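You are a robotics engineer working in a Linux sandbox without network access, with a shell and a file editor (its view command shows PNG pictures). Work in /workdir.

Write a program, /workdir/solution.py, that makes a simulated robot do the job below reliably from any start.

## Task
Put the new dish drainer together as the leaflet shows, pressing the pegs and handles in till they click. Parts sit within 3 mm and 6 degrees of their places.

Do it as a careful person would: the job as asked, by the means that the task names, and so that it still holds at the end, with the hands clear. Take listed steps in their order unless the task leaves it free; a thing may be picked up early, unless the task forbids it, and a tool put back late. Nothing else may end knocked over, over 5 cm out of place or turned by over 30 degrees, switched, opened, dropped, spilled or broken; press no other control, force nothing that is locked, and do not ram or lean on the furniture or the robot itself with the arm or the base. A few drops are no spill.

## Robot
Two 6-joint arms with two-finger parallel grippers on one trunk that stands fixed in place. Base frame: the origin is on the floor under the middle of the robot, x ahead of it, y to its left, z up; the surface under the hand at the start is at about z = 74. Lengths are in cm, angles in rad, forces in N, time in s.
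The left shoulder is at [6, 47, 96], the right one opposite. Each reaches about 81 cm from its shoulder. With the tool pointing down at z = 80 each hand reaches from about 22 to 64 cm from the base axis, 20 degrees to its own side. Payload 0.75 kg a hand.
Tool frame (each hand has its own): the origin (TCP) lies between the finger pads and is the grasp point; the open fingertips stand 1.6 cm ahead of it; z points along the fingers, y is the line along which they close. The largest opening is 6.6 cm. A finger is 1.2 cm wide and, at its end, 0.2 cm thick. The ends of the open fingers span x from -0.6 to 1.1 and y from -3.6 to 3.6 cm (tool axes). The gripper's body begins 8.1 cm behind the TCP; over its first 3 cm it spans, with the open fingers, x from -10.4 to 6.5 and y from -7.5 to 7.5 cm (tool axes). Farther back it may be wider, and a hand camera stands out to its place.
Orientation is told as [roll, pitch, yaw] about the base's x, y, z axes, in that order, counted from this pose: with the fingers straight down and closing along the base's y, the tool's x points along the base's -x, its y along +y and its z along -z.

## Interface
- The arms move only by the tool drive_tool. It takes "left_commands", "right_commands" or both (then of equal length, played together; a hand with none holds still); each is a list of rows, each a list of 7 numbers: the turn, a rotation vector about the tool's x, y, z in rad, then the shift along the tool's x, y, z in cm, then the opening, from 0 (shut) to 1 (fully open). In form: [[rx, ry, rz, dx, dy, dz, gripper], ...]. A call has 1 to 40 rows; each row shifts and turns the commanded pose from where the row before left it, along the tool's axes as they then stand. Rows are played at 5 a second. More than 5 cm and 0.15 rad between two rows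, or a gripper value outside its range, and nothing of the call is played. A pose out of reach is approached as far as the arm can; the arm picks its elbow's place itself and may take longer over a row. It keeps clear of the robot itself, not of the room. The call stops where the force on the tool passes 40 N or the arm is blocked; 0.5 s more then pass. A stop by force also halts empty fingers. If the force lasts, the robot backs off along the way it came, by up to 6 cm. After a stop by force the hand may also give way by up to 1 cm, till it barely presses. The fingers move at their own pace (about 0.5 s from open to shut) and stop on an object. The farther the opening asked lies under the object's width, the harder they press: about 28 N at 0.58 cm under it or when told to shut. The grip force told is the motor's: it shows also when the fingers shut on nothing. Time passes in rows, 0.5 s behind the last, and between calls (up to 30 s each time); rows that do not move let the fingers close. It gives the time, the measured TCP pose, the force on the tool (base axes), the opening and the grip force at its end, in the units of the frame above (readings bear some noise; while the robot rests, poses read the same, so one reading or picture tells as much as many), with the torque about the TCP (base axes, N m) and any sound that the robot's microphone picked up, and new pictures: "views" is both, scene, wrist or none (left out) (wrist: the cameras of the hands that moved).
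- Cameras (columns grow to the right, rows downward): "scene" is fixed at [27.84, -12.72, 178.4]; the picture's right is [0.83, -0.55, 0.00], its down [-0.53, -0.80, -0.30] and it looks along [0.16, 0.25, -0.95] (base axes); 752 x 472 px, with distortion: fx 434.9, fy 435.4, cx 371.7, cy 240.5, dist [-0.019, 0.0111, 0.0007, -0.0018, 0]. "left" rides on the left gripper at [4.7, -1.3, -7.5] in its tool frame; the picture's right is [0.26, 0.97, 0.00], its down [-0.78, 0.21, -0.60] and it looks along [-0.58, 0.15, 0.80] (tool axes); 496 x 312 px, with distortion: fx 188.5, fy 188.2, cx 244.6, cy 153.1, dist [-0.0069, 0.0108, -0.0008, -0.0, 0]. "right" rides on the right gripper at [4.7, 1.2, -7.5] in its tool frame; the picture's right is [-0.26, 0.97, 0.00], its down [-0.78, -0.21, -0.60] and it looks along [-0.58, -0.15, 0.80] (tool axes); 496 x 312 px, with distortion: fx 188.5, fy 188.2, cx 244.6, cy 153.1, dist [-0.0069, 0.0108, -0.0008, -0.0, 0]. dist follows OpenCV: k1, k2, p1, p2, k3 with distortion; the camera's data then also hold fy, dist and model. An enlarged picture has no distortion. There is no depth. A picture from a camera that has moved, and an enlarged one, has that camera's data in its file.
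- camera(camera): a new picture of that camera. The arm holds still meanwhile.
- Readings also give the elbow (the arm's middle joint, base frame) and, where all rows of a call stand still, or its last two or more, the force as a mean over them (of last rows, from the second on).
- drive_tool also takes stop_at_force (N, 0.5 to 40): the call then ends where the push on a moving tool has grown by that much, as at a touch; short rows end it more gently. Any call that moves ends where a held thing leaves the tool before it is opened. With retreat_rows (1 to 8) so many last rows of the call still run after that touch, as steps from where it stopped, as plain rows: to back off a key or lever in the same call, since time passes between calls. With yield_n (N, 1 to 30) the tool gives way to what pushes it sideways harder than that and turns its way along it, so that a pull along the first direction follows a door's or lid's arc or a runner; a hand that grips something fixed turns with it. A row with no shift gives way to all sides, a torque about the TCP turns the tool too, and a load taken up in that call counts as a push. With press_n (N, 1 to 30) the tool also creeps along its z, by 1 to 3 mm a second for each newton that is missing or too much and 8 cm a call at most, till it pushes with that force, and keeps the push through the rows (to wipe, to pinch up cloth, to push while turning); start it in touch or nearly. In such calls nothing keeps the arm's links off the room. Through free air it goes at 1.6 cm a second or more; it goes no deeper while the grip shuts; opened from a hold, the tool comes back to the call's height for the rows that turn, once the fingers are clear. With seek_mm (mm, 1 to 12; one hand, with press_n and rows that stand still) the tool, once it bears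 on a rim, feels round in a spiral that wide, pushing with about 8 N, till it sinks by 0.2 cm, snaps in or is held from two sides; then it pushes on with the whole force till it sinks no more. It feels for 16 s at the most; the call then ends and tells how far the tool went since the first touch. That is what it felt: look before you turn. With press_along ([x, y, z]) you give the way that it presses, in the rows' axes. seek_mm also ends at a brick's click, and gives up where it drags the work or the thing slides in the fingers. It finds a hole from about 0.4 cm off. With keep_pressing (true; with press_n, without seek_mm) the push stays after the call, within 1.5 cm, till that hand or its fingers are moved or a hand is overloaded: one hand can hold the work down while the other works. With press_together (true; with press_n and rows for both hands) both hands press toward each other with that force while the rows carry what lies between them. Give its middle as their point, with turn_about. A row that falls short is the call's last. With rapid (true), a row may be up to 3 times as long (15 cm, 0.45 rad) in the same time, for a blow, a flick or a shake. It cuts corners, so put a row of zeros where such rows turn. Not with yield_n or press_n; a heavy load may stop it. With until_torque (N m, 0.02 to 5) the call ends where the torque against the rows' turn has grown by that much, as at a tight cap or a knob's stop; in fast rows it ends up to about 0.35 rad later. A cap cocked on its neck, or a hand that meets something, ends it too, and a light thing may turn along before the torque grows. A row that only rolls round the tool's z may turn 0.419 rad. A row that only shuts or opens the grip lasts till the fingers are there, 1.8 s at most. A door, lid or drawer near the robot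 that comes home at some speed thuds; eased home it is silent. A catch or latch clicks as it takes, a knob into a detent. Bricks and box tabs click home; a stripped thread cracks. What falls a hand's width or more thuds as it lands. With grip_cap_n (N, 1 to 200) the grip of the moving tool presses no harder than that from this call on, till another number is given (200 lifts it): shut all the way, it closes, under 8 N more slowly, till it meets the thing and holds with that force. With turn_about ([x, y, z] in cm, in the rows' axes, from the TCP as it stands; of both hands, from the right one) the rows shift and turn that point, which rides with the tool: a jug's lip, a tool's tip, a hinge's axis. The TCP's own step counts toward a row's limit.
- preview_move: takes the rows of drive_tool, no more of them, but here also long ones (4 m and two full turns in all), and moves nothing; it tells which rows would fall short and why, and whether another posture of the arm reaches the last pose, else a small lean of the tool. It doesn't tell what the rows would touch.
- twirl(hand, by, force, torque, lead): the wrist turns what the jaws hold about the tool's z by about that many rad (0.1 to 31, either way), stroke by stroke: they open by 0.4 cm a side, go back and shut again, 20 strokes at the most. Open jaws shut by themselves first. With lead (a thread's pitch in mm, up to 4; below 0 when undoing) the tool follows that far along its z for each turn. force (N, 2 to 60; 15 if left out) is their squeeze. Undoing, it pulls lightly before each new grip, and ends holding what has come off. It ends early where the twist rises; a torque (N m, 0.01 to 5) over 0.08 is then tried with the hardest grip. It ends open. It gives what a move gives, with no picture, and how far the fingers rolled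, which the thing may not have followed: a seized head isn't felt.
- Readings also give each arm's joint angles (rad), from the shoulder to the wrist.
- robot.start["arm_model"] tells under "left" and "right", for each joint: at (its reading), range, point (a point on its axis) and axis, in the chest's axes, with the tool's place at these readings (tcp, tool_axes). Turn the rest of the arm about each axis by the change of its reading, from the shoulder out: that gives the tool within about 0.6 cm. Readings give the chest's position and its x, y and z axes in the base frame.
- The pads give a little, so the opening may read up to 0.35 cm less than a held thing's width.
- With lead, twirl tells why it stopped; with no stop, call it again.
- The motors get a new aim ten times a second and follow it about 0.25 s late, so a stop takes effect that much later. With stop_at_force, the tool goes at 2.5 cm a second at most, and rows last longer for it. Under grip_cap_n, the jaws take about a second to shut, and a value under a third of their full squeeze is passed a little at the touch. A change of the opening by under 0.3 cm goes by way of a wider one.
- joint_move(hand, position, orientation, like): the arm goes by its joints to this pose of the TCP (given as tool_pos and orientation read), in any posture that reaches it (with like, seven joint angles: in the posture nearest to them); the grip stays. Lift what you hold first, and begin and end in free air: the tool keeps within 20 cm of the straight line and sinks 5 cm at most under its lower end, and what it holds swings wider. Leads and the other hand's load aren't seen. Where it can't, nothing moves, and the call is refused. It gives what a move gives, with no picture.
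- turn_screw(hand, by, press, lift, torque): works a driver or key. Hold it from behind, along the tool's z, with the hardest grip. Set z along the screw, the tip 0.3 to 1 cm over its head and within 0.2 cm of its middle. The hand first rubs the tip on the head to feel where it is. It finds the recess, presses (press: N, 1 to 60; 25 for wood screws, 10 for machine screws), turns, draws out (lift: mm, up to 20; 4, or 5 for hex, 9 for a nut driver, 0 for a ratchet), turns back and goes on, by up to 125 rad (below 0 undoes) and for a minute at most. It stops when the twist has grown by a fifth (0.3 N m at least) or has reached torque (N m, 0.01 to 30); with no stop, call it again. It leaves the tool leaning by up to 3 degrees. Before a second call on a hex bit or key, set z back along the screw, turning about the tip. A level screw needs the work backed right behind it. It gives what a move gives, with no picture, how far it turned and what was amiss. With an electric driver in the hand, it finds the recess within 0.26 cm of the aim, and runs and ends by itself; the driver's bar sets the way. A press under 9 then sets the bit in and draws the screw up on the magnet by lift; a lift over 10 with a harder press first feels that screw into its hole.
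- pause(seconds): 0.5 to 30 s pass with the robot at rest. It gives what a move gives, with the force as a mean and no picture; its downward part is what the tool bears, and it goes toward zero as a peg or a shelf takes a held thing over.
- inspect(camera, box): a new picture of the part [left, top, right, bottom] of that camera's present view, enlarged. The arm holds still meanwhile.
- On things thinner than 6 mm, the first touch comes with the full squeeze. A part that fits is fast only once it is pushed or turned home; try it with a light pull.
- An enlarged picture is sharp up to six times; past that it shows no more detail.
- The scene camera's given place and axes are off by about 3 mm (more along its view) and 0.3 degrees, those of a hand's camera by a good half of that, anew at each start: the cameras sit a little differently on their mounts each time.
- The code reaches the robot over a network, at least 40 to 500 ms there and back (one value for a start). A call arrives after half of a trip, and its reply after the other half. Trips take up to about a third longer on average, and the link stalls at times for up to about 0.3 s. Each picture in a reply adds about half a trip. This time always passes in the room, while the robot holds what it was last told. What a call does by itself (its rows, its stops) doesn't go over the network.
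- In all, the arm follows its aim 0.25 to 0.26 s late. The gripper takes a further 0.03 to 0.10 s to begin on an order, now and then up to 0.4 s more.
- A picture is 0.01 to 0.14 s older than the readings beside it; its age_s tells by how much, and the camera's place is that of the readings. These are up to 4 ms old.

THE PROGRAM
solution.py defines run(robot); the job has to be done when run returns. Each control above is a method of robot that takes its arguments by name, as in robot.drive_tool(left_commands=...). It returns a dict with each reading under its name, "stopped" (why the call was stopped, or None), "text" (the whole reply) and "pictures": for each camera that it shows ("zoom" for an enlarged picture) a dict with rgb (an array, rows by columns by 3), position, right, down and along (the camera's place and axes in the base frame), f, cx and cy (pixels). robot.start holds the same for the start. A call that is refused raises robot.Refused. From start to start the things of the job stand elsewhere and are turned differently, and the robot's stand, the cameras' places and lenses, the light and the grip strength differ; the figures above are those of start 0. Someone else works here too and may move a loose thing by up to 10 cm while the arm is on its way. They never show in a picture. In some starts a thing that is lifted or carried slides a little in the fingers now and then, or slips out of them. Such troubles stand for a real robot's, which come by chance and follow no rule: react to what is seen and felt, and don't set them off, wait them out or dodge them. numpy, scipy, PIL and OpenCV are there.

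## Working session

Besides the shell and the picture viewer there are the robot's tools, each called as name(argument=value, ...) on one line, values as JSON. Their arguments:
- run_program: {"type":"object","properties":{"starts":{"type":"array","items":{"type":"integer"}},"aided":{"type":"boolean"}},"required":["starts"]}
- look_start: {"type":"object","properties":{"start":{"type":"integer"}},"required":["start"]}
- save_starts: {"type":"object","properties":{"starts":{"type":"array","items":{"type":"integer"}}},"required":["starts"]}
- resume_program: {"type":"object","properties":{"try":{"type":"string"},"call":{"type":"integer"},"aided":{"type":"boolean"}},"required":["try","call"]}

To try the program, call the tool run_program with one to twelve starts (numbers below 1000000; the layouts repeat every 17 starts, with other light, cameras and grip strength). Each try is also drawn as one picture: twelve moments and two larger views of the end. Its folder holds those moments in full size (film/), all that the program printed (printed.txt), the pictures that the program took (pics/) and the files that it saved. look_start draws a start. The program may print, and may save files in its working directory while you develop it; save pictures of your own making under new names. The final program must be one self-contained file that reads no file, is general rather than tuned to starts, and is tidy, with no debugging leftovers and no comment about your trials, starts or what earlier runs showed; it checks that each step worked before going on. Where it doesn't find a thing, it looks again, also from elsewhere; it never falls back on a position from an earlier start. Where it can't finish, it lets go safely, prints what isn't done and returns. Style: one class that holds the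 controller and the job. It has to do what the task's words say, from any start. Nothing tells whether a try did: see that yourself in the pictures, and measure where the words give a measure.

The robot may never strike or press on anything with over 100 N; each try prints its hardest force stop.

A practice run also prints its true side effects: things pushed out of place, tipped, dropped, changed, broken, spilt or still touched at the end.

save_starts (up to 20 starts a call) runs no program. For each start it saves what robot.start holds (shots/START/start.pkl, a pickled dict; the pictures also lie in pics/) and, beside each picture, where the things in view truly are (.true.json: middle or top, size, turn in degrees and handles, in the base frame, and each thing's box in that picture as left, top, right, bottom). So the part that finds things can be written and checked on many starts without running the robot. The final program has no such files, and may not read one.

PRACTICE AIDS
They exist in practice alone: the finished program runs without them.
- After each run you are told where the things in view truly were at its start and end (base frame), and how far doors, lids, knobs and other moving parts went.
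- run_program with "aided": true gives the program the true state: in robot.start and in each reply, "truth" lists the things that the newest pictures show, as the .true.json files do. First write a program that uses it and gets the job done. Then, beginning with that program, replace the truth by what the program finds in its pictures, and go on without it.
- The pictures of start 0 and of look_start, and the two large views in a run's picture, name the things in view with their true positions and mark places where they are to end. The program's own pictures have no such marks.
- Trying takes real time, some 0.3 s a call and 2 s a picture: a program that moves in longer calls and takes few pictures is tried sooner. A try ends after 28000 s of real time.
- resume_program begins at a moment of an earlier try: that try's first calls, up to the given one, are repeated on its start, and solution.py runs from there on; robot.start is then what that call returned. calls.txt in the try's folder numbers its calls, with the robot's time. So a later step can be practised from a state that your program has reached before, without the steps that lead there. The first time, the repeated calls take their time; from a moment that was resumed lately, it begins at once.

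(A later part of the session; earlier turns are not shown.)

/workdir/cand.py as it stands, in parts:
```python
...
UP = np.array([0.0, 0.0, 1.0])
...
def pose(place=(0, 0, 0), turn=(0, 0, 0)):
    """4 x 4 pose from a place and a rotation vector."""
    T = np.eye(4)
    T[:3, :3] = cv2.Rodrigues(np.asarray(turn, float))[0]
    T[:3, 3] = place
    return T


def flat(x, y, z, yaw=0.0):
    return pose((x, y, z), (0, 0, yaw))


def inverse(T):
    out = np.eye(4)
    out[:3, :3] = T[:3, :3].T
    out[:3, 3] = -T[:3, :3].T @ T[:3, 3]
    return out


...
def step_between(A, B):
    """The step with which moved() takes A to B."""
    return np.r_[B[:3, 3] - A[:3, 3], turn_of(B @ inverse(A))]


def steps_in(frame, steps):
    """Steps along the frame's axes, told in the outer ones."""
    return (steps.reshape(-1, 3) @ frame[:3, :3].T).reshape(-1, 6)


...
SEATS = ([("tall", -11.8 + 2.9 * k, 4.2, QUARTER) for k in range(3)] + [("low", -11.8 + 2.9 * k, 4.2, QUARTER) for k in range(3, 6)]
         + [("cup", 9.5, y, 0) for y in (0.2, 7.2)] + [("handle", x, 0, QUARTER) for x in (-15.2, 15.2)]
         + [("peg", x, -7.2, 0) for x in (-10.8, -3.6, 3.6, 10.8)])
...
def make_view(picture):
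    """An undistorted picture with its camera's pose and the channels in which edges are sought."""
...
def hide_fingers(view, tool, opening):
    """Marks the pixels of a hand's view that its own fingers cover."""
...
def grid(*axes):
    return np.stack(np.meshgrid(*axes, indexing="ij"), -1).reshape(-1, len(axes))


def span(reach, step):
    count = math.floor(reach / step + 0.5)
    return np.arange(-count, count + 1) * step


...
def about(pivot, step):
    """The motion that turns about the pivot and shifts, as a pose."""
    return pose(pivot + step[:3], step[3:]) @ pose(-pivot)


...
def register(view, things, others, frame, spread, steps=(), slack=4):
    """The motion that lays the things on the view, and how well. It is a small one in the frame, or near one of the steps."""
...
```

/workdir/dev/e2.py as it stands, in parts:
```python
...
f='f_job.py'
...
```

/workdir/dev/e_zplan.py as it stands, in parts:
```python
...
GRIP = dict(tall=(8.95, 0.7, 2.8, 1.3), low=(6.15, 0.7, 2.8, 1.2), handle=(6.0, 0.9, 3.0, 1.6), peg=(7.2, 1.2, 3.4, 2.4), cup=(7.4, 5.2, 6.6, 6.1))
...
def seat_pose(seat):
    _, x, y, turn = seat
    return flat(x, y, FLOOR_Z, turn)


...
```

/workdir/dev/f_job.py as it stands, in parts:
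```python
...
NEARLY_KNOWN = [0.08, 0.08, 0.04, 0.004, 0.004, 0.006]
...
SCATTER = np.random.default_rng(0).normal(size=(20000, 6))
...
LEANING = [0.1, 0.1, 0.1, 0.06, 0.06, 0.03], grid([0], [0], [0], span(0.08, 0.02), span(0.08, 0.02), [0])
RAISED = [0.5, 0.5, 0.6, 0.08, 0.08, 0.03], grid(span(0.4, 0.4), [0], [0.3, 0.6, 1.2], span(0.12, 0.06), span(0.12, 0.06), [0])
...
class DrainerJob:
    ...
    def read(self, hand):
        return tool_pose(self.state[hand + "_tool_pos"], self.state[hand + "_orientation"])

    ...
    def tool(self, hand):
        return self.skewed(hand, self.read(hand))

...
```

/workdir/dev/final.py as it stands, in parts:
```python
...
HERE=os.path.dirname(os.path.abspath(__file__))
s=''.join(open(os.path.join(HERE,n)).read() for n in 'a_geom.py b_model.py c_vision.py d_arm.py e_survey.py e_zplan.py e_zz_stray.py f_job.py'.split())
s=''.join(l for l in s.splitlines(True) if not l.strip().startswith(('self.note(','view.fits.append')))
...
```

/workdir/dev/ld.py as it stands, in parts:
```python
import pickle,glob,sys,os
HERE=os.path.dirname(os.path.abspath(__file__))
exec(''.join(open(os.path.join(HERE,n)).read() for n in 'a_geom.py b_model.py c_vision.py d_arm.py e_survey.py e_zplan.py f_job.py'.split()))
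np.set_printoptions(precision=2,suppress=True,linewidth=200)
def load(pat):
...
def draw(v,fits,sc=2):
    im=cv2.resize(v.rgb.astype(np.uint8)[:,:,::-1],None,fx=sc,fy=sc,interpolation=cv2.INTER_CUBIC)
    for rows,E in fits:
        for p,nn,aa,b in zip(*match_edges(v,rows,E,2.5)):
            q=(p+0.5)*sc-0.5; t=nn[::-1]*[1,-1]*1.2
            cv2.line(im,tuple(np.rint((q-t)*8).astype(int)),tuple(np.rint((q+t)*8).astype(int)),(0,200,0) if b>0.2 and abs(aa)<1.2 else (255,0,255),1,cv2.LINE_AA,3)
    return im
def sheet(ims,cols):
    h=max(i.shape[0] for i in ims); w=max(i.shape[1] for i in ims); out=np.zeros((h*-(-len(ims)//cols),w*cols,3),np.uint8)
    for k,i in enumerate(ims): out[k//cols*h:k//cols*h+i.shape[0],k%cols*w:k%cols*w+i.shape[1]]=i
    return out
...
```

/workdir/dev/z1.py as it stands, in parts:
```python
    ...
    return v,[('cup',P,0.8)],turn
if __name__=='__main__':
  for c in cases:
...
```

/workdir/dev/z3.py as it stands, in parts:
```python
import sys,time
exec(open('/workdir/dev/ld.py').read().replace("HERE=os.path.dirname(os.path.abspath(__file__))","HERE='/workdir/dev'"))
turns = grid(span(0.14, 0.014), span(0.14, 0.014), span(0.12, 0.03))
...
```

```bash
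cd /workdir && python - <<'E'
import cv2,numpy as np
d='runs/048_start174/pics/'
ims=[cv2.imread(d+f'{n}_zoom.png') for n in (233,239,246,251)]
print(ims[0].shape)
out=np.vstack([np.hstack(ims[:2]),np.hstack(ims[2:])])
cv2.imwrite('/tmp/a174.png',cv2.resize(out,None,fx=1.6,fy=1.6,interpolation=cv2.INTER_CUBIC))
E
grep -n "SEATS\|^GRIP\|^TALL\|^CARRY\|^ARCHES\|^MOUTH_Z\|^SYMMETRIES" -A2 dev/b_model.py | head -60; sed -n 186,224p dev/f_job.py
```

```text
(312, 496, 3)
145:SEATS = ([("tall", -11.8 + 2.9 * k, 4.2, QUARTER) for k in range(3)] + [("low", -11.8 + 2.9 * k, 4.2, QUARTER) for k in range(3, 6)]
146-         + [("cup", 9.5, y, 0) for y in (0.2, 7.2)] + [("handle", x, 0, QUARTER) for x in (-15.2, 15.2)]
147-         + [("peg", x, -7.2, 0) for x in (-10.8, -3.6, 3.6, 10.8)])
--
155:SHAPES = dict(base=dish_shape((17, 11.5, 1.65), 2.22, [((x, y), SOCKET[kind]) for kind, x, y, _ in SEATS]),
156-              tall=hoop_shape(9.28, 1.05, RED), low=hoop_shape(6.5, 1.0, TEAL), handle=handle_shape(), peg=peg_shape(), cup=cup_shape(), fingers=fingers_shape(),
157-              **{tray: dish_shape((14.5, 11.5, 1.8), 1.3, [((x, y), HOLDER[kind]) for kind, x, y in held]) for tray, held in HOLDERS.items()})
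        self.arms[hand].opening = opening
        self.drive(hand, [self.arms[hand].aim] * 3)
        return self.state[hand + "_opening"]

    def aloft(self, hand, T):
        """The pose over T in which the hand and what it holds are over everything."""
        part = self.held(hand)
        return lifted(T, max(HOVER_Z - T[2, 3], TABLE_Z + FLOOR_Z + CARRY - lowest(part.kind, T @ part.at) if part else -99))

    def rise(self, hand):
        """Straight up, gently at first."""
        T = self.tool(hand)
        way = self.aloft(hand, T)[2, 3] - T[2, 3]
        if way > 0.5:
            first, _ = self.track(hand, [lifted(T, min(way, 2.4))], 0.6)
            rest, goal = self.track(hand, [lifted(T, way)], 1.6)
            self.drive(hand, first + rest[1:] + rest[-1:] + [pose_of(hand, goal - self.arms[hand].sag)])

    def gate(self, hand, x, y, z):
        """A pose on the hand's own side, with the wrist unturned."""
        place = x, math.copysign(y, SHOULDER[hand][1]), z
        return tool_pose(place, (0, 0, bearing(hand, pose(place))))

    def park(self, hand):
        """Takes the hand out of the scene camera's view and the other hand's way."""
        if not self.arms[hand].parked:
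            self.rise(hand)
            self.go(hand, lifted(self.tool(hand), 1.5), self.gate(hand, 27, 26, 103), self.gate(hand, 12, 19, 102), self.gate(hand, -2, 21, 100))
            self.arms[hand].parked = True

    def travel(self, hand, T):
        """Over everything to a pose that is itself high enough."""
        arm = self.arms[hand]
        for other in SHOULDER.keys() - {hand}:
            self.park(other)
        self.rise(hand)
        gates = [self.gate(hand, 12, 19, 102), self.gate(hand, 27, 26, 103)] if arm.parked else [lifted(self.tool(hand), 1.5)]
        arm.parked = False
        self.go(hand, *gates, lifted(T, 2.0), T, learn=0.7)
```

View /tmp/a174.png

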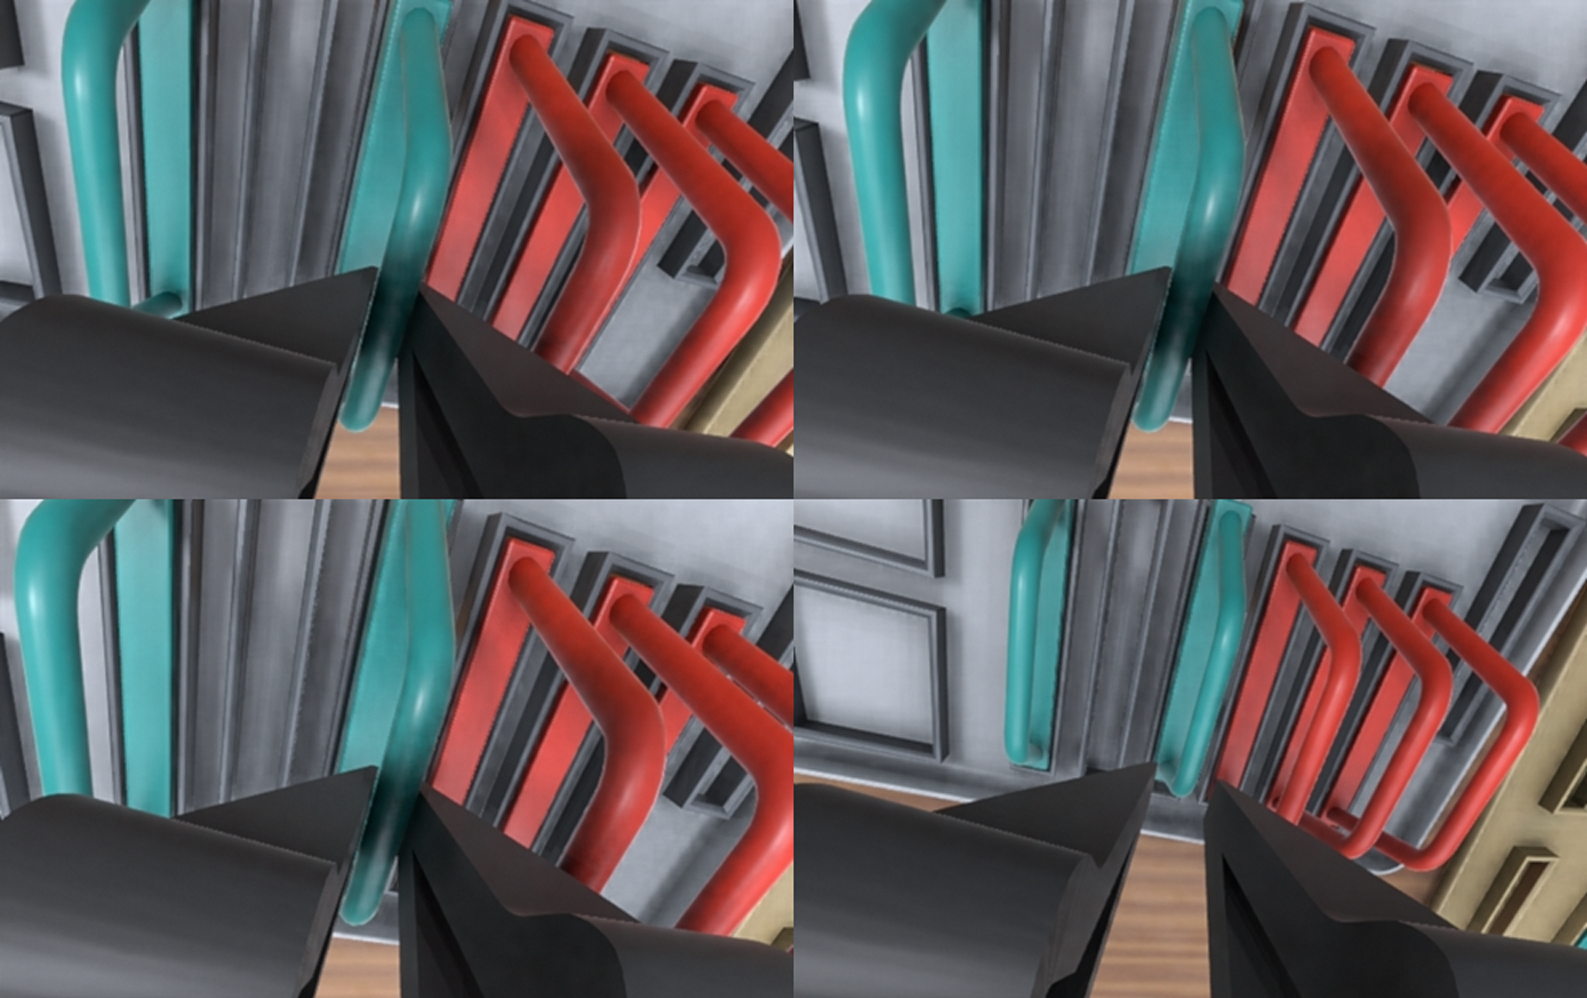

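```bash
cd /workdir && sed -n 260,300p dev/c_vision.py; grep -n "def seat_pose" -A4 dev/*.py | head; grep -n "^GRIP\|^TALL\|^CARRY\|^ARCHES\|^MOUTH_Z\|^SYMMETRIES\|^SOCKET\|^FLOOR_Z\|^TABLE_Z\|^PINCH \|MOUTH_Z, \|, MOUTH_Z" dev/[a-e]_*.py | cut -c1-260; grep -n "def hoop_shape" -A14 dev/b_model.py; cat runs/048_start174/pics/251_zoom.json; grep -n "def steps_in" -A4 dev/[a-e]_*.py
```

```text
    return np.vstack(rows)


def register(view, things, others, frame, spread, steps=(), slack=4):
    """The motion that lays the things on the view, and how well. It is a small one in the frame, or near one of the steps."""
    still, pivot = np.eye(4), frame[:3, 3]
    rows = scene_edges(view, things, others)
    if len(rows) < 12:
        return still, 0.0
    tries = [still]
    if len(steps) > 1:
        tries += [about(pivot, step) for step in likely_steps(view, rows, still, pivot, steps, slack, 4)]
    tries = [refine(view, rows, E, (still, frame), spread, (10, 7, 5, 3)) for E in tries]
    E = max(tries, key=lambda E: agreement(view, rows, E))
    camera, view.T = view.T, inverse(E) @ view.T
    rows = scene_edges(view, things, others)
    view.T = camera
    E = refine(view, rows, E, (still, frame), spread, (4, 3, 2, 2))
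    view.fits.append((rows, E))
    return E, agreement(view, rows, E)


dev/e_zplan.py:36:def seat_pose(seat):
dev/e_zplan.py-37-    _, x, y, turn = seat
dev/e_zplan.py-38-    return flat(x, y, FLOOR_Z, turn)
dev/e_zplan.py-39-
dev/e_zplan.py-40-
dev/b_model.py:86:    profile = [(-1, FLOOR_Z, FLOOR), (0, FLOOR_Z, WALL), (0, MOUTH_Z, TOP), (0.21, MOUTH_Z, TOP),
dev/b_model.py:87:               (0.38, MOUTH_Z - 0.17, WALL), (0.38, FLOOR_Z, FLOOR), (0.5, FLOOR_Z, FLOOR)]
dev/b_model.py:92:            boxes += walls(half, 0.38, MOUTH_Z - 0.17, at)
dev/b_model.py:141:TABLE_Z, FLOOR_Z, MOUTH_Z, BAR_Z, RIM = 74.0, 0.4, 1.6, 1.42, 0.27
dev/b_model.py:148:SOCKET = dict(tall=(1.0, 5.6, 0), low=(1.0, 5.6, 0), cup=(3.01, 3.01, 0), handle=(1.0, 4.4, 0), peg=(0.95, 0.95, 0.95))
dev/b_model_param.py:141:FLOOR_Z = 0.4
dev/e_zplan.py:6:GRIP = dict(tall=(8.95, 0.7, 2.8, 1.3), low=(6.15, 0.7, 2.8, 1.2), handle=(6.0, 0.9, 3.0, 1.6), peg=(7.2, 1.2, 3.4, 2.4), cup=(7.4, 5.2, 6.6, 6.1))
dev/e_zplan.py:8:TALL = {kind: OUTLINES[kind][:, 2].max() for kind in GRIP}
dev/e_zplan.py:11:SYMMETRIES = {kind: np.array([flat(0, 0, 0, 2 * math.pi * k / count) for k in range(count)])
dev/e_zplan.py:14:PINCH = np.array([0.25, 0, 0.7])
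dev/e_zplan.py:16:CARRY = 10.9
104:def hoop_shape(height, bend, channel):
105-    bar = swept((5.2, 0.6, 0), [(0.4, 0, TOP), (0, 0, TOP), (0, BAR_Z, TOP), (0.4, BAR_Z, TOP)], outline=channel, spacing=0.25)
106-    return shape([bar], [arch(4.58, 2.8, height, 0.35, bend, channel)], [block(5.2, 0.6, 0, 0, BAR_Z)])
107-
108-
109-def handle_shape():
110-    """The hand sees a handle end-on, so the ends of its bar are sampled most densely."""
111-    profile = [(0.4, 0, WALL), (0, 0, WALL), (0, BAR_Z, TOP), (0.4, BAR_Z, TOP)]
112-    bar = np.vstack([swept((4.0, 0.63, 0), profile[k:k + 3], outline=channel, spacing=0.08) for k, channel in enumerate((WARM, LIGHT))])
113-    bar = bar[(np.abs(bar[:, 0]) > 3.1) | (np.arange(len(bar)) % 2 == 0)]
114-    return shape([bar], [arch(3.3, 3.3, 6.38, 0.49, 1.42, PALE)], [block(4.0, 0.63, 0, 0, BAR_Z)])
115-
116-
117-def peg_shape():
118-    collar = swept((0.88,) * 3, [(0.4, 1.25, TOP), (0, 1.25, TOP), (0, 1.74, TOP), (0.2, 2.0, TOP)], outline=PALE, spacing=0.12)
{"position": [43.39, 13.9, 96.06], "right": [-0.0982, 0.9894, 0.1077], "down": [0.7983, 0.0136, 0.6021], "along": [0.5942, 0.145, -0.7911], "f": 294.9, "cx": 242.7, "cy": 239.4, "age_s": 0.035}dev/a_geom.py:74:def steps_in(frame, steps):
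dev/a_geom.py-75-    """Steps along the frame's axes, told in the outer ones."""
dev/a_geom.py-76-    return (steps.reshape(-1, 3) @ frame[:3, :3].T).reshape(-1, 6)
dev/a_geom.py-77-
dev/a_geom.py-78-
```

```bash
cd /workdir && cat dev/g_dev.py | head -90; ls runs | awk -F_ '{print $1}' | uniq -c | tail -22 | tr '\n' ' '; ls runs/047*/ | head -12; grep -h "CHECK \(low\|tall\)" runs/04[47]*/log.txt | head -8; cat runs/*/log.txt | grep -c "CHECK \(low\|tall\)"
```

```text
import pickle
np.set_printoptions(precision=2, suppress=True, linewidth=200)
LOG = open("log.txt", "w"); VIEWS = []
NCALL = [0]; DUMP = [None]; TRUTH = [None]
def _note(self, *a, view=None, reply=None):
    if reply is not None:
        NCALL[0] += 1
        if reply.get('truth'): TRUTH[0] = reply['truth']
        if 'zoom' in reply.get('pictures', {}) and 'heard' not in reply['text']: return
        odd = [l for l in reply['text'].split('\n') if not l.startswith(('time', 'left_', 'right_', 'chest', 'left joints', 'right joints', 'stops so far')) and l.strip()]
        if odd: print('   TEXT', NCALL[0], ' / '.join(odd)[:300], file=LOG, flush=True)
        return
    def f(x):
        if isinstance(x, np.ndarray) and x.shape == (6,): return "[%.2f %.2f %.2f | %.1f %.1f %.1f]" % (*x[:3], *np.degrees(x[3:]))
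        if isinstance(x, float): return "%.2f" % x
        if isinstance(x, tuple): return "(" + " ".join(map(f, x)) + ")"
        return str(x)
    tag = ""
    if view is not None:
        tag = "#%d" % len(VIEWS); VIEWS.append(1)
        raw = view.rgb.astype(np.uint8)[:, :, ::-1]
        im = cv2.resize(raw, None, fx=2, fy=2, interpolation=cv2.INTER_LINEAR)
        for px, n, way, w in view.drawn:
            for p, nn, aa, b in zip(px, n, way, w):
                q = (p + 0.5) * 2 - 0.5; t = nn[::-1] * [1, -1] * 1.2
                cv2.line(im, tuple(np.rint((q - t) * 8).astype(int)), tuple(np.rint((q + t) * 8).astype(int)), (0, 255, 0) if b > 0.2 and abs(aa) < 1.2 else (255, 0, 255), 1, cv2.LINE_AA, 3)
        cv2.putText(im, tag + " " + str(a[0]), (5, im.shape[0] - 8), 0, 0.8, (0, 255, 255), 2)
        cv2.imwrite("v%03d.jpg" % (len(VIEWS) - 1), im)
    print("%.0f/%d" % (self.state["time"], NCALL[0]), *map(f, a), tag, file=LOG, flush=True)
DrainerJob.note = _note
_mv = make_view
def make_view(p):
    v = _mv(p); v.drawn = []; return v
_reg = register
def register(view, *a, **k):
    n = len(view.fits); T0 = view.T.copy(); out = _reg(view, *a, **k)
    for rows, E in view.fits[n:]:
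        if len(rows): view.drawn.append(match_edges(view, rows, E, 2.5))
    return out
KIND = {'drainer base': 'base', 'tall plate hoop': 'tall', 'low plate hoop': 'low', 'cutlery cup': 'cup', 'tumbler peg': 'peg', 'drainer handle': 'handle'}
def true_things(truth):
    return [(KIND[t['name']], flat(*t['centre'][:2], t['foot_top_z'][0], np.radians(t['yaw'] + (90 if KIND[t['name']] in ('tall', 'low', 'handle') else 0)))) for t in truth if t['name'] in KIND]
def true_survey(job):
    W = true_things(job.robot.camera(camera='scene')['truth'])
    job.dishes['base'] = [T for k, T in W if k == 'base'][0]
    H = [T for k, T in W if k in ('tall', 'low')]; P = [T for k, T in W if k == 'peg']; G = [T for k, T in W if k == 'handle']
    job.dishes['hoop_tray'] = flat(*np.mean([T[:2, 3] for T in H], 0), 74, wrap(yaw_of(H[0]), np.pi))
    job.dishes['peg_tray'] = flat(*np.mean([T[:2, 3] for T in P], 0), 74, wrap(yaw_of(G[0]), np.pi)) @ pose((10.5, 0, 0))
    for p, T in zip(job.parts[-2:], [T for k, T in W if k == 'cup']): p.at = T
def _truth(self, part, place):
    tr = self.state.get('truth')
    if isinstance(place, str):
        tr = self.robot.camera(camera='scene').get('truth') or []
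        return 'TRUE ' + ' '.join('%s t%.0f' % (t['centre'], t['tilt']) for t in tr if KIND.get(t['name']) == place)
    if not tr: return ''
    out = ''
    b = [t for t in tr if t['name'] == 'drainer base']
    if b:
        self._tb = flat(*b[0]['centre'][:2], 74, np.radians(b[0]['yaw']))
    if part is not None:
        S = getattr(self, '_tb', self.dishes['base']) @ inverse(self.dishes['base']) @ place
        c = [t for t in tr if KIND.get(t['name']) == part.kind]
        if c:
            t = min(c, key=lambda t: np.linalg.norm(np.array(t['centre'][:2]) - S[:2, 3]))
            out = 'TRUE d %s z %.1f yaw %.0f tilt %s' % ((np.array(t['centre'][:2]) - S[:2, 3]) @ S[:2, :2], t['centre'][2] - t['size'][2] / 2 - 74.4, np.degrees(wrap(np.radians(t['yaw']) - yaw_of(S), np.pi / 2)), t['tilt'])
    if part is not None and c and b: dump('eval', kind=part.kind, place=place, read=self.read(part.hand), base=self.dishes['base'], tb=self._tb, t=t, est=self.offset(part, place), held=part.host in SHOULDER)
    if b: out += ' base %s %s' % (b[0]['centre'][:2], b[0]['yaw'])
    return out
DrainerJob.truth = _truth
def _verdict(self):
    tr = self.robot.camera(camera='scene').get('truth')
    if not tr: return ''
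    b = [t for t in tr if t['name'] == 'drainer base'][0]; B = flat(*b['centre'][:2], 74, np.radians(b['yaw'])); bad = []
    for seat in SEATS:
        S = B @ seat_pose(seat); c = [t for t in tr if KIND.get(t['name']) == seat[0]]
        if not c: bad.append(seat); continue
        t = min(c, key=lambda t: np.linalg.norm(np.array(t['centre'][:2]) - S[:2, 3]))
        d = np.linalg.norm(np.array(t['centre'][:2]) - S[:2, 3]); z = t['centre'][2] - t['size'][2] / 2 - 74.4
        if d > 0.35 or z > 0.3 or t['tilt'] > 4: bad.append((seat[0], round(d, 2), round(z, 2), t['tilt']))
    return 'VERDICT ' + (str(bad) if bad else 'ok')
DrainerJob.verdict = _verdict

def dump(ev, **k):
    if DUMP[0]: pickle.dump(dict(ev=ev, call=NCALL[0], **k), DUMP[0]); DUMP[0].flush()
_look = DrainerJob.look
def look(self, camera, box=None):
    v = _look(self, camera, box)
    if DUMP[0] and camera != 'scene':
        a = self.arms[camera]; p = self.held(camera)
        dump('view', hand=camera, png=cv2.imencode('.webp', v.rgb.astype(np.uint8), [cv2.IMWRITE_WEBP_QUALITY, 101])[1], T=v.T.copy(), f=v.f, centre=v.centre, told=a.told_mount, mount=a.mount, skew=a.skew.copy(),
      8 027       2 028      12 029      12 030      12 031      12 032       1 033       1 034       7 035      12 036       2 037      12 038      12 039      12 040      12 041       6 042       1 043      12 044      12 045      12 046       2 047      12 048 runs/047_start160/:
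calls.txt
film
film.png
log.txt
pics
printed.txt
solution.py
v000.jpg
v001.jpg
v002.jpg
v003.jpg
150/86 CHECK tall 0.92 [-0.02 0.01 -0.02 | 0.1 -0.0 -0.0] 0.96 TRUE d [-0.03  0.11] z 0.1 yaw 0 tilt 0 base [35.6, 4.9] -37.0 #23
206/121 CHECK tall 0.89 [-0.06 -0.11 0.00 | -0.7 -0.2 0.2] 0.89 TRUE d [-0.02  0.01] z 0.1 yaw 1 tilt 0 base [35.6, 4.9] -37.0 #33
249/149 CHECK tall 0.84 [-0.03 -0.13 0.00 | -0.9 -0.7 -0.1] 0.88 TRUE d [-0.07 -0.01] z 0.1 yaw 0 tilt 0 base [35.6, 4.9] -37.0 #42
295/178 CHECK low 0.92 [0.01 0.06 0.01 | 0.6 -0.3 -0.3] 0.94 TRUE d [0.03 0.09] z 0.1 yaw 0 tilt 0 base [35.6, 4.9] -37.0 #52
346/210 CHECK low 0.89 [-0.03 -0.09 0.00 | -0.9 -0.8 -0.0] 0.90 TRUE d [-0.02  0.07] z 0.1 yaw 0 tilt 0 base [35.6, 4.9] -37.0 #62
388/237 CHECK low 0.85 [-0.06 -0.06 0.00 | -1.1 -1.3 -0.1] 0.84 TRUE d [0.01 0.11] z 0.1 yaw 0 tilt 0 base [35.6, 4.9] -37.0 #71
138/62 CHECK tall 0.89 [0.01 -0.09 0.00 | -0.7 -0.2 -0.2] 0.89 TRUE d [ 0.11 -0.  ] z 0.1 yaw 0 tilt 0 base [39.6, 0.3] -5.0 #12
197/93 CHECK tall 0.91 [-0.06 -0.11 0.01 | -0.6 -0.1 -0.1] 0.91 TRUE d [0.06 0.01] z 0.1 yaw 1 tilt 0 base [39.6, 0.3] -5.0 #21
691
```

```bash
cd /workdir && cat > dev/k1.py <<'E'
import os,sys,json,re,glob,time
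exec(open('/workdir/dev/ld.py').read().replace("HERE=os.path.dirname(os.path.abspath(__file__))","HERE='/workdir/dev'").replace("e_zplan.py f_job.py","e_zplan.py e_zz_stray.py f_job.py"))
def pic(f):
    j=json.load(open(f[:-4]+'.json')); j['rgb']=cv2.imread(f)[:,:,::-1]; return j
def mount(hand):
    sg=1 if hand=='right' else -1
    M=np.eye(4); M[:3,:3]=Rotation.from_matrix(np.column_stack([[-.26*sg,.97,0],[-.78,-.21*sg,-.6],[-.58,-.15*sg,.8]])).as_matrix(); M[:3,3]=4.7,1.25*sg,-7.5
    return M
def f6(x): return "[%.2f %.2f %.2f | %.1f %.1f %.1f]" % (*x[:3], *np.degrees(x[3:]))
def case174(n,opening):
    v=make_view(pic(f'runs/048_start174/pics/{n}_zoom.png')); v.tool=v.T@inverse(mount('left'))
    hide_fingers(v,v.tool,opening)
    v0=make_view(pic('runs/048_start174/pics/246_zoom.png')); t0=v0.T@inverse(mount('left'))
    B=flat(*t0[:2,3],74,math.radians(-100))@pose((3.1,-4.2,0))
    th=lambda B,ks:[('base',B,-1)]+[(SEATS[k][0],B@seat_pose(SEATS[k]),1.15) for k in ks]
    best=-1
    for dy in (-0.1,0,0.1):
        B1=about(t0[:3,3],np.array([0,0,0,0,0,dy]))@B
        E,s=register(v,th(B1,(0,1,2,5)),(),pose(v.tool[:3,3]),[1,1,1,.06,.06,.06],SCATTER*[.8,.8,.6,.05,.05,.04],4)
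        if s>best: best,BB=s,E@B1
    v.T=B@inverse(BB)@v.T; v.tool=B@inverse(BB)@v.tool
    return v,B,best,th
if __name__=='__main__':
  ims=[]
  for n,op in ((251,1.2),(246,0.7),(239,0.7)):
    v,B,s,th=case174(n,op); print(n,'base',s,v.tool[:3,3])
    E,s=register(v,th(B,(0,1,2,3,5)),(),pose(v.tool[:3,3]),NEARLY_KNOWN); print(' with it',s)
    if n==251: v.T=inverse(E)@v.T
    place=B@seat_pose(SEATS[3]); things=[('low',place,1.15)]; top=place@pose(GRIP['low'][0]*UP)
    E,score=register(v,things,(),place,LEANING[0],steps_in(place,LEANING[1])); print(' lean',score,f6(step_between(np.eye(4),inverse(place)@E@place)))
    ims.append(draw(v,v.fits[-1:]))
    E,score=register(v,things,(),top,RAISED[0],steps_in(place,RAISED[1])); print(' raised',score,f6(step_between(np.eye(4),inverse(place)@E@place)))
    ims.append(draw(v,v.fits[-1:]))
    for sg in (-1,1):
        P=place@pose((-0.45*sg,0,0.6),(0,0.115*sg,0))
        E,score=register(v,[('low',P,1.15)],(),P,[0.3,0.12,0.04,0.06,0.01,0.03],steps_in(P,grid(span(.3,.15),[0],[0],span(.08,.04),[0],[0]))); print(' end',sg,score,f6(step_between(np.eye(4),inverse(place)@E@P)))
        ims.append(draw(v,v.fits[-1:]))
  cv2.imwrite('/tmp/k1.png',sheet([i[:560,340:660] for i in ims[:8]],4))
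E
time python dev/k1.py
```

```text
251 base 0.6371392840466796 [48.63 15.37 88.74]
 with it 0.6286062635064835
 lean 0.8094628362978157 [-0.01 0.03 0.00 | -1.1 0.1 -0.8]
 raised 0.9054612417211368 [-0.35 0.09 0.15 | -0.1 3.7 0.0]
 end -1 0.686213704015042 [0.25 0.01 0.58 | 0.2 -6.6 -1.3]
 end 1 0.9321886708120236 [-0.65 -0.05 0.62 | -0.5 6.6 0.5]
246 base 0.48624727381362126 [48.62 16.81 81.7 ]
 with it 0.48145508241077184
 lean 0.4073870682351166 [-0.00 0.05 0.01 | -1.9 0.7 -0.8]
 raised 0.7690732006615025 [0.09 0.43 0.10 | 1.7 0.6 -0.3]
 end -1 0.502685555330508 [0.53 0.03 0.61 | -1.3 -6.5 -0.4]
 end 1 0.8930355469006032 [-0.59 -0.04 0.61 | -1.1 6.5 0.3]
239 base 0.4834985635449881 [48.49 16.54 82.33]
 with it 0.5022650091767478
 lean 0.6091087902187616 [0.05 -0.05 -0.00 | -1.9 1.8 1.4]
 raised 0.5750213595554421 [0.10 -0.17 0.19 | -2.3 1.1 0.3]
 end -1 0.6553007989045363 [0.69 0.01 0.63 | 0.0 -6.5 0.1]
 end 1 0.5850542287149075 [-0.39 -0.02 0.59 | 0.6 6.6 0.2]
real	0m2.343s
user	0m2.359s
sys	0m0.144s
```

View /tmp/k1.png

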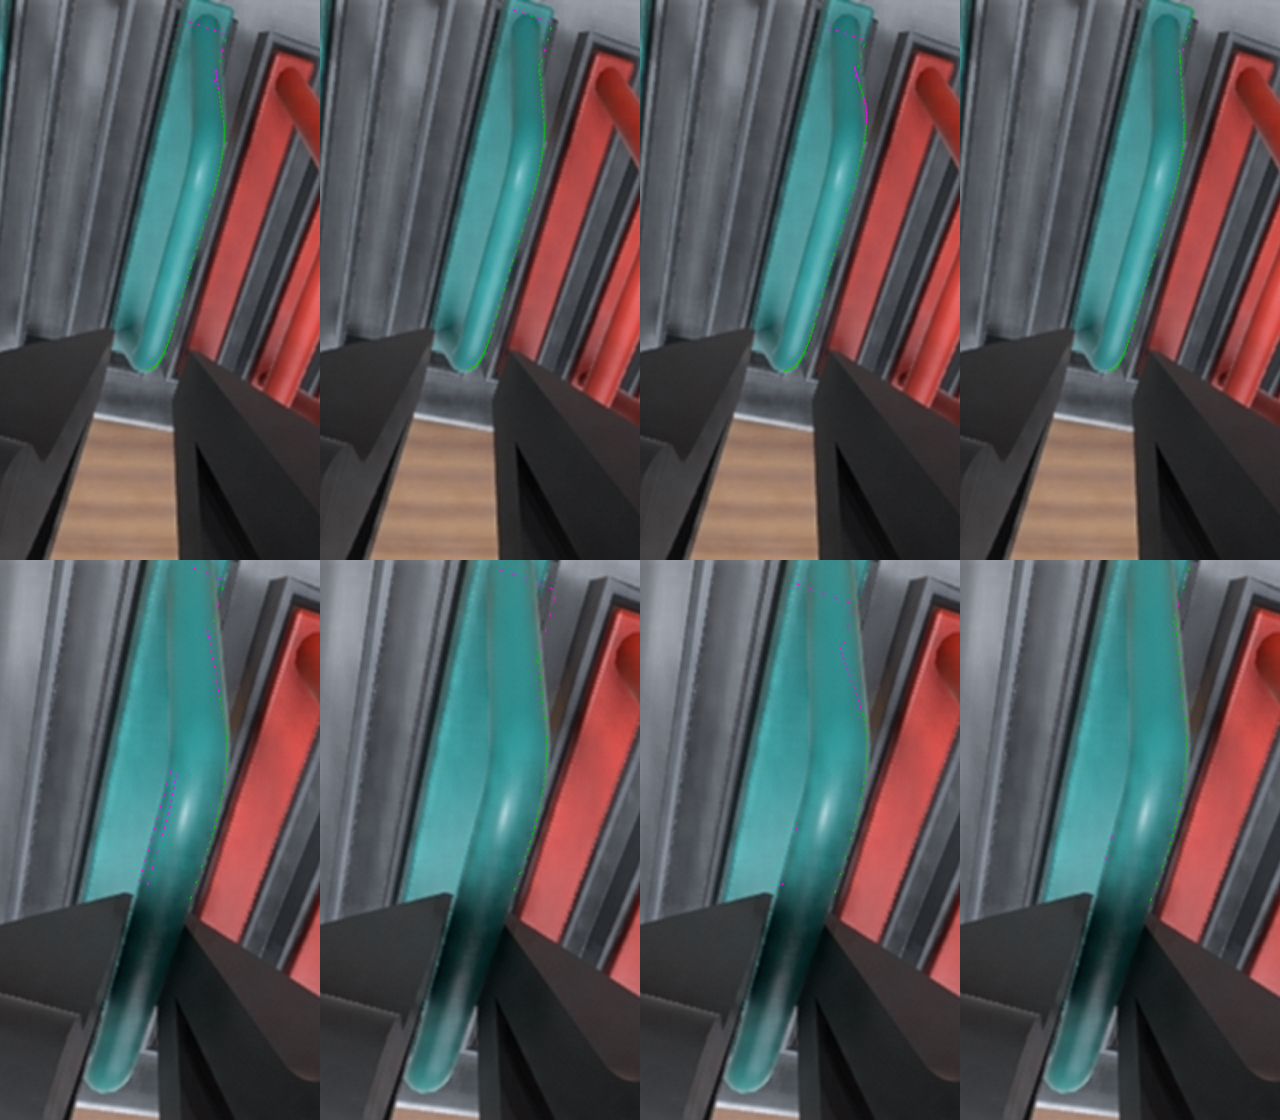

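```bash
cd /workdir && grep -n "survey\|FIT\|CHECK\|mount\|PLAN\|DRAG\|drag" runs/047_start160/log.txt | cut -c1-150 | head -30; grep -B2 "CHECK" runs/047_start160/log.txt | head -4 | cut -c1-150; for r in 036 038 039 040 041 042 044 045 046 047; do echo $r $(ls runs/${r}_*/log.txt 2>/dev/null | wc -l) $(ls runs/${r}_*/pics/*zoom.png 2>/dev/null | wc -l); done; sed -n 90,200p dev/g_dev.py; cat dev/mk.sh; sed -n 105,184p dev/f_job.py
```

```text
1:0/1 mount left 0.90 [-0.08  0.    0.25] 
2:0/2 mount right 0.89 [-0.16 -0.08 -0.04] 
3:11/5 survey base 0.62 [54.25 14.81] -88.81 
4:11/5 survey hoop_tray 0.75 [51.68 46.33] -3.92 
5:11/5 survey peg_tray 0.64 [ 50.72 -16.13] 0.18 
6:11/6 survey cup 0.76 [35.07  6.39 74.  ] 37.44 
7:11/7 survey cup 0.60 [ 38.6  -33.46  74.  ] 22.60 
9:11/7 PLAN 5506 (left [ 3.85 -8.88] 0 [38.   14.81] -96.31) tall0 tall1 tall2 low3 low4 low5 cup7 cup6 handle9 (left [-10.55  -8.88] 0 [44.25  9.81] 
39:102/53 survey base 0.59 [37.99 14.68] -96.29 
40:102/53 survey hoop_tray 0.75 [51.68 46.32] -3.95 
41:102/53 survey peg_tray 0.63 [ 50.72 -16.12] 0.17 
42:102/54 survey cup 0.69 [ 44.17 -43.82  74.  ] 1.90 
43:102/55 survey cup 0.59 [ 38.6  -33.46  74.  ] 22.75 
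45:102/55 PLAN 5472 tall0 tall1 tall2 low3 low4 low5 cup7 cup6 handle9 (left [-10.55  -8.88] 0 [44.24  9.68] -6.29) handle8 peg13 peg12 peg11 peg10 
46:102/55 FIT (tall -11.80 4.20 1.57) left 0.00 0.00 
76:149/82 CHECK tall 0.93 [-0.07 -0.07 0.01 | -0.4 -1.1 -0.2] 0.94 TRUE d [-0.  -0.1] z 0.1 yaw -1 tilt 0 base [38.0, 14.2] -96.0 #14
77:149/82 FIT (tall -8.90 4.20 1.57) left 0.05 0.00 
114:196/114 CHECK tall 0.91 [0.00 -0.03 0.00 | -0.6 0.1 0.2] 0.93 TRUE d [-0.05 -0.03] z 0.1 yaw 0 tilt 0 base [38.1, 14.2] -97.0 #24
115:196/114 FIT (tall -6.00 4.20 1.57) left 0.09 0.00 
145:236/141 CHECK tall 0.97 [-0.01 0.00 0.01 | -0.5 0.3 -0.0] 0.97 TRUE d [0.09 0.07] z 0.1 yaw 0 tilt 0 base [38.0, 14.2] -97.0 #33
146:236/141 FIT (low -3.10 4.20 1.57) left 0.44 0.12 
181:282/171 CHECK low 0.91 [-0.03 0.06 0.02 | 0.3 -0.3 0.3] 0.92 TRUE d [-0.06  0.13] z 0.1 yaw 0 tilt 0 base [38.0, 14.1] -97.0 #43
182:282/171 FIT (low -0.20 4.20 1.57) left 0.00 0.00 
214:329/200 CHECK low 0.88 [-0.01 -0.05 0.00 | -1.2 0.5 -0.1] 0.88 TRUE d [0.01 0.01] z 0.1 yaw 0 tilt 0 base [38.0, 14.2] -97.0 #52
215:329/200 FIT (low 2.70 4.20 1.57) left 0.00 0.00 
244:369/226 CHECK low 0.90 [0.00 -0.04 0.00 | -1.2 0.4 -0.0] 0.90 TRUE d [0.05 0.1 ] z 0.1 yaw 0 tilt 0 base [38.0, 14.2] -97.0 #61
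245:369/226 FIT (cup 9.50 7.20 0) right 1.04 0.50 
340:534/314 CHECK cup 0.73 [0.05 0.02 -0.07 | -0.1 -0.2 0.3] 0.78 TRUE d [0.03 0.  ] z 0.0 yaw 0 tilt 0 base [38.1, 14.0] -96.0 #75
341:534/314 FIT (cup 9.50 0.20 0) right 2.05 0.50 
366:577/339 CHECK cup 0.48 [0.07 -0.03 -0.05 | 0.0 0.2 -0.2] 0.62 TRUE d [-0.07 -0.01] z 0.0 yaw 0 tilt 0 base [38.1, 14.1] -96.0 #83
142/77 RESULT tall 0 
149/82 hand base 0.68 [-0.35 0.57 -0.33 | 5.6 1.5 3.6] #13
149/82 CHECK tall 0.93 [-0.07 -0.07 0.01 | -0.4 -1.1 -0.2] 0.94 TRUE d [-0.  -0.1] z 0.1 yaw -1 tilt 0 base [38.0, 14.2] -96.0 #14
--
036 0 0
038 12 0
039 12 0
040 0 0
041 0 1761
042 6 126
044 12 1952
045 0 1813
046 0 1876
047 2 319
        dump('view', hand=camera, png=cv2.imencode('.webp', v.rgb.astype(np.uint8), [cv2.IMWRITE_WEBP_QUALITY, 101])[1], T=v.T.copy(), f=v.f, centre=v.centre, told=a.told_mount, mount=a.mount, skew=a.skew.copy(),
             opening=self.state[camera + '_opening'], part=p and dict(kind=p.kind, at=p.at, gripped=p.gripped, touched=p.touched), truth=TRUTH[0])
    return v
DrainerJob.look = look
_orient = DrainerJob.orient
def orient(self, hand, view, things, wide):
    dump('orient', things=things, wide=wide); return _orient(self, hand, view, things, wide)
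DrainerJob.orient = orient
_n0 = DrainerJob.note
def note(self, *a, **k):
    if a[0]: dump('note', tag=a[0], args=[x for x in a[1:] if isinstance(x, (str, float, int, np.ndarray))], reads={h: self.read(h) for h in SHOULDER})
    _n0(self, *a, **k)
DrainerJob.note = note
_grasp = DrainerJob.grasp
def grasp(self, hand, part, G):
    dump('grasp', hand=hand, kind=part.kind, P=self.place_of(part), G=G, host=part.host); return _grasp(self, hand, part, G)
DrainerJob.grasp = grasp
cd /workdir; python dev/build.py a_geom.py b_model.py c_vision.py d_arm.py $(ls dev | grep '^e_.*py$') f_job.py g_dev.py $1 && python -c "import ast;ast.parse(open('solution.py').read())"; date
        return reply

    def drive(self, hand, aims):
        """Plays the aims with the hand's present opening."""
        arm = self.arms[hand]
        aims = [pose_of(hand, joints_of(hand, T)) for T in aims]
        rows = rows_through([arm.aim, *aims], arm.opening)
        for first in range(0, len(rows), 40):
            self.state = self.listen(self.robot.drive_tool(**{hand + "_commands": rows[first:first + 40]}, views="none"))
            if self.state["stopped"]:
                arm.aim = self.read(hand)
                raise RuntimeError(f"the {hand} arm was stopped: {self.state['stopped']}")
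            if "out of reach" in self.state["text"]:
                arm.aim = self.resting_aim(hand)
                raise RuntimeError(f"the {hand} arm fell short")
        arm.aim = aims[-1]

    def track(self, hand, targets, pace, load=0.0):
        """Aims that take the tool on straight lines through true poses, leading each joint by its play, and the last joint angles."""
        arm = self.arms[hand]
        corners = [self.read(hand)] + [self.skewed(hand, T, -1) for T in targets]
        q, side, aims = joints_of(hand, corners[0]), np.zeros(6), []
        for A, B in zip(corners, corners[1:]):
            for T in line(hand, A, B, pace):
                goal = joints_of(hand, T)
                turning = np.abs(goal - q) > 0.0008
                side, q = np.where(turning, np.sign(goal - q), side), np.where(turning, goal, q)
                aims.append(pose_of(hand, goal - arm.sag + load + play(goal) * side))
        return aims, goal

    def go(self, hand, *targets, pace=3.5, learn=0.0):
        """Through the poses. After a way through free air, this share of what is missing is put down to the joints' sag."""
        arm = self.arms[hand]
        aims, goal = self.track(hand, targets, pace)
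        self.drive(hand, aims + aims[-1:] * 2 + [pose_of(hand, goal - arm.sag)])
        arm.sag += learn * np.clip(joints_of(hand, self.read(hand)) - goal, -0.02, 0.02)

    def settle(self, hand, target, point=(0, 0, 0), within=0.2):
        """Brings this point of the tool right over its place, unless something holds it up. Each joint comes from the side that a way down would take."""
        arm = self.arms[hand]
        sag, height = arm.sag.copy(), math.inf
        for gain in (0.8, 0.5, 0.4, 0.3):
            aims, goal = self.track(hand, [target], 1.2)
            lead = play(goal) * np.where(joints_of(hand, lifted(pose_of(hand, goal), -1)) - goal > -0.0008, 1, -1)
            back, forth, middle = (pose_of(hand, goal - arm.sag + share * lead) for share in (-1.1, 1, 0))
            self.drive(hand, aims[:-1] + [back] * 3 + [forth] * 3 + [middle])
            arm.sag += gain * np.clip(joints_of(hand, self.read(hand)) - goal, -0.02, 0.02)
            miss = carry(self.tool(hand), point) - carry(target, point)
            self.note("settle", miss)
            if miss[2] > max(0.6, height - 0.2):
                arm.sag = sag
                break
            if math.hypot(*miss[:2]) < within and abs(miss[2]) < 0.3:
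                break
            height = miss[2]

    def bear(self, hand, force, over):
        """Slides the tool, level, to over that pose while it bears down with this force; tells how far it sank."""
        height = self.tool(hand)[2, 3]
        target = lifted(over, height - over[2, 3])
        q = joints_of(hand, self.skewed(hand, target, -1))
        torque = joint_rates(hand, q)[2] * -force / 100
        slide, _ = self.track(hand, [target], 0.15, torque / STIFFNESS)
        down = pose_of(hand, q - self.arms[hand].sag + play(q) * np.clip(torque / 0.2, -1, 1) + torque / STIFFNESS)
        self.drive(hand, slide + slide[-1:] + [down] * 3)
        return height - self.tool(hand)[2, 3]

    def lower(self, hand, over, least):
        """Lets the tool sink over that pose under a light push, till it rests on something or is down to this height."""
        for _ in range(8):
            if self.tool(hand)[2, 3] < least or self.bear(hand, 4, over) < 0.08:
                break
        self.relax(hand)

    def resting_aim(self, hand):
        return pose_of(hand, joints_of(hand, self.read(hand)) - self.arms[hand].sag)

    def relax(self, hand):
        self.drive(hand, [self.resting_aim(hand)] * 3)
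```

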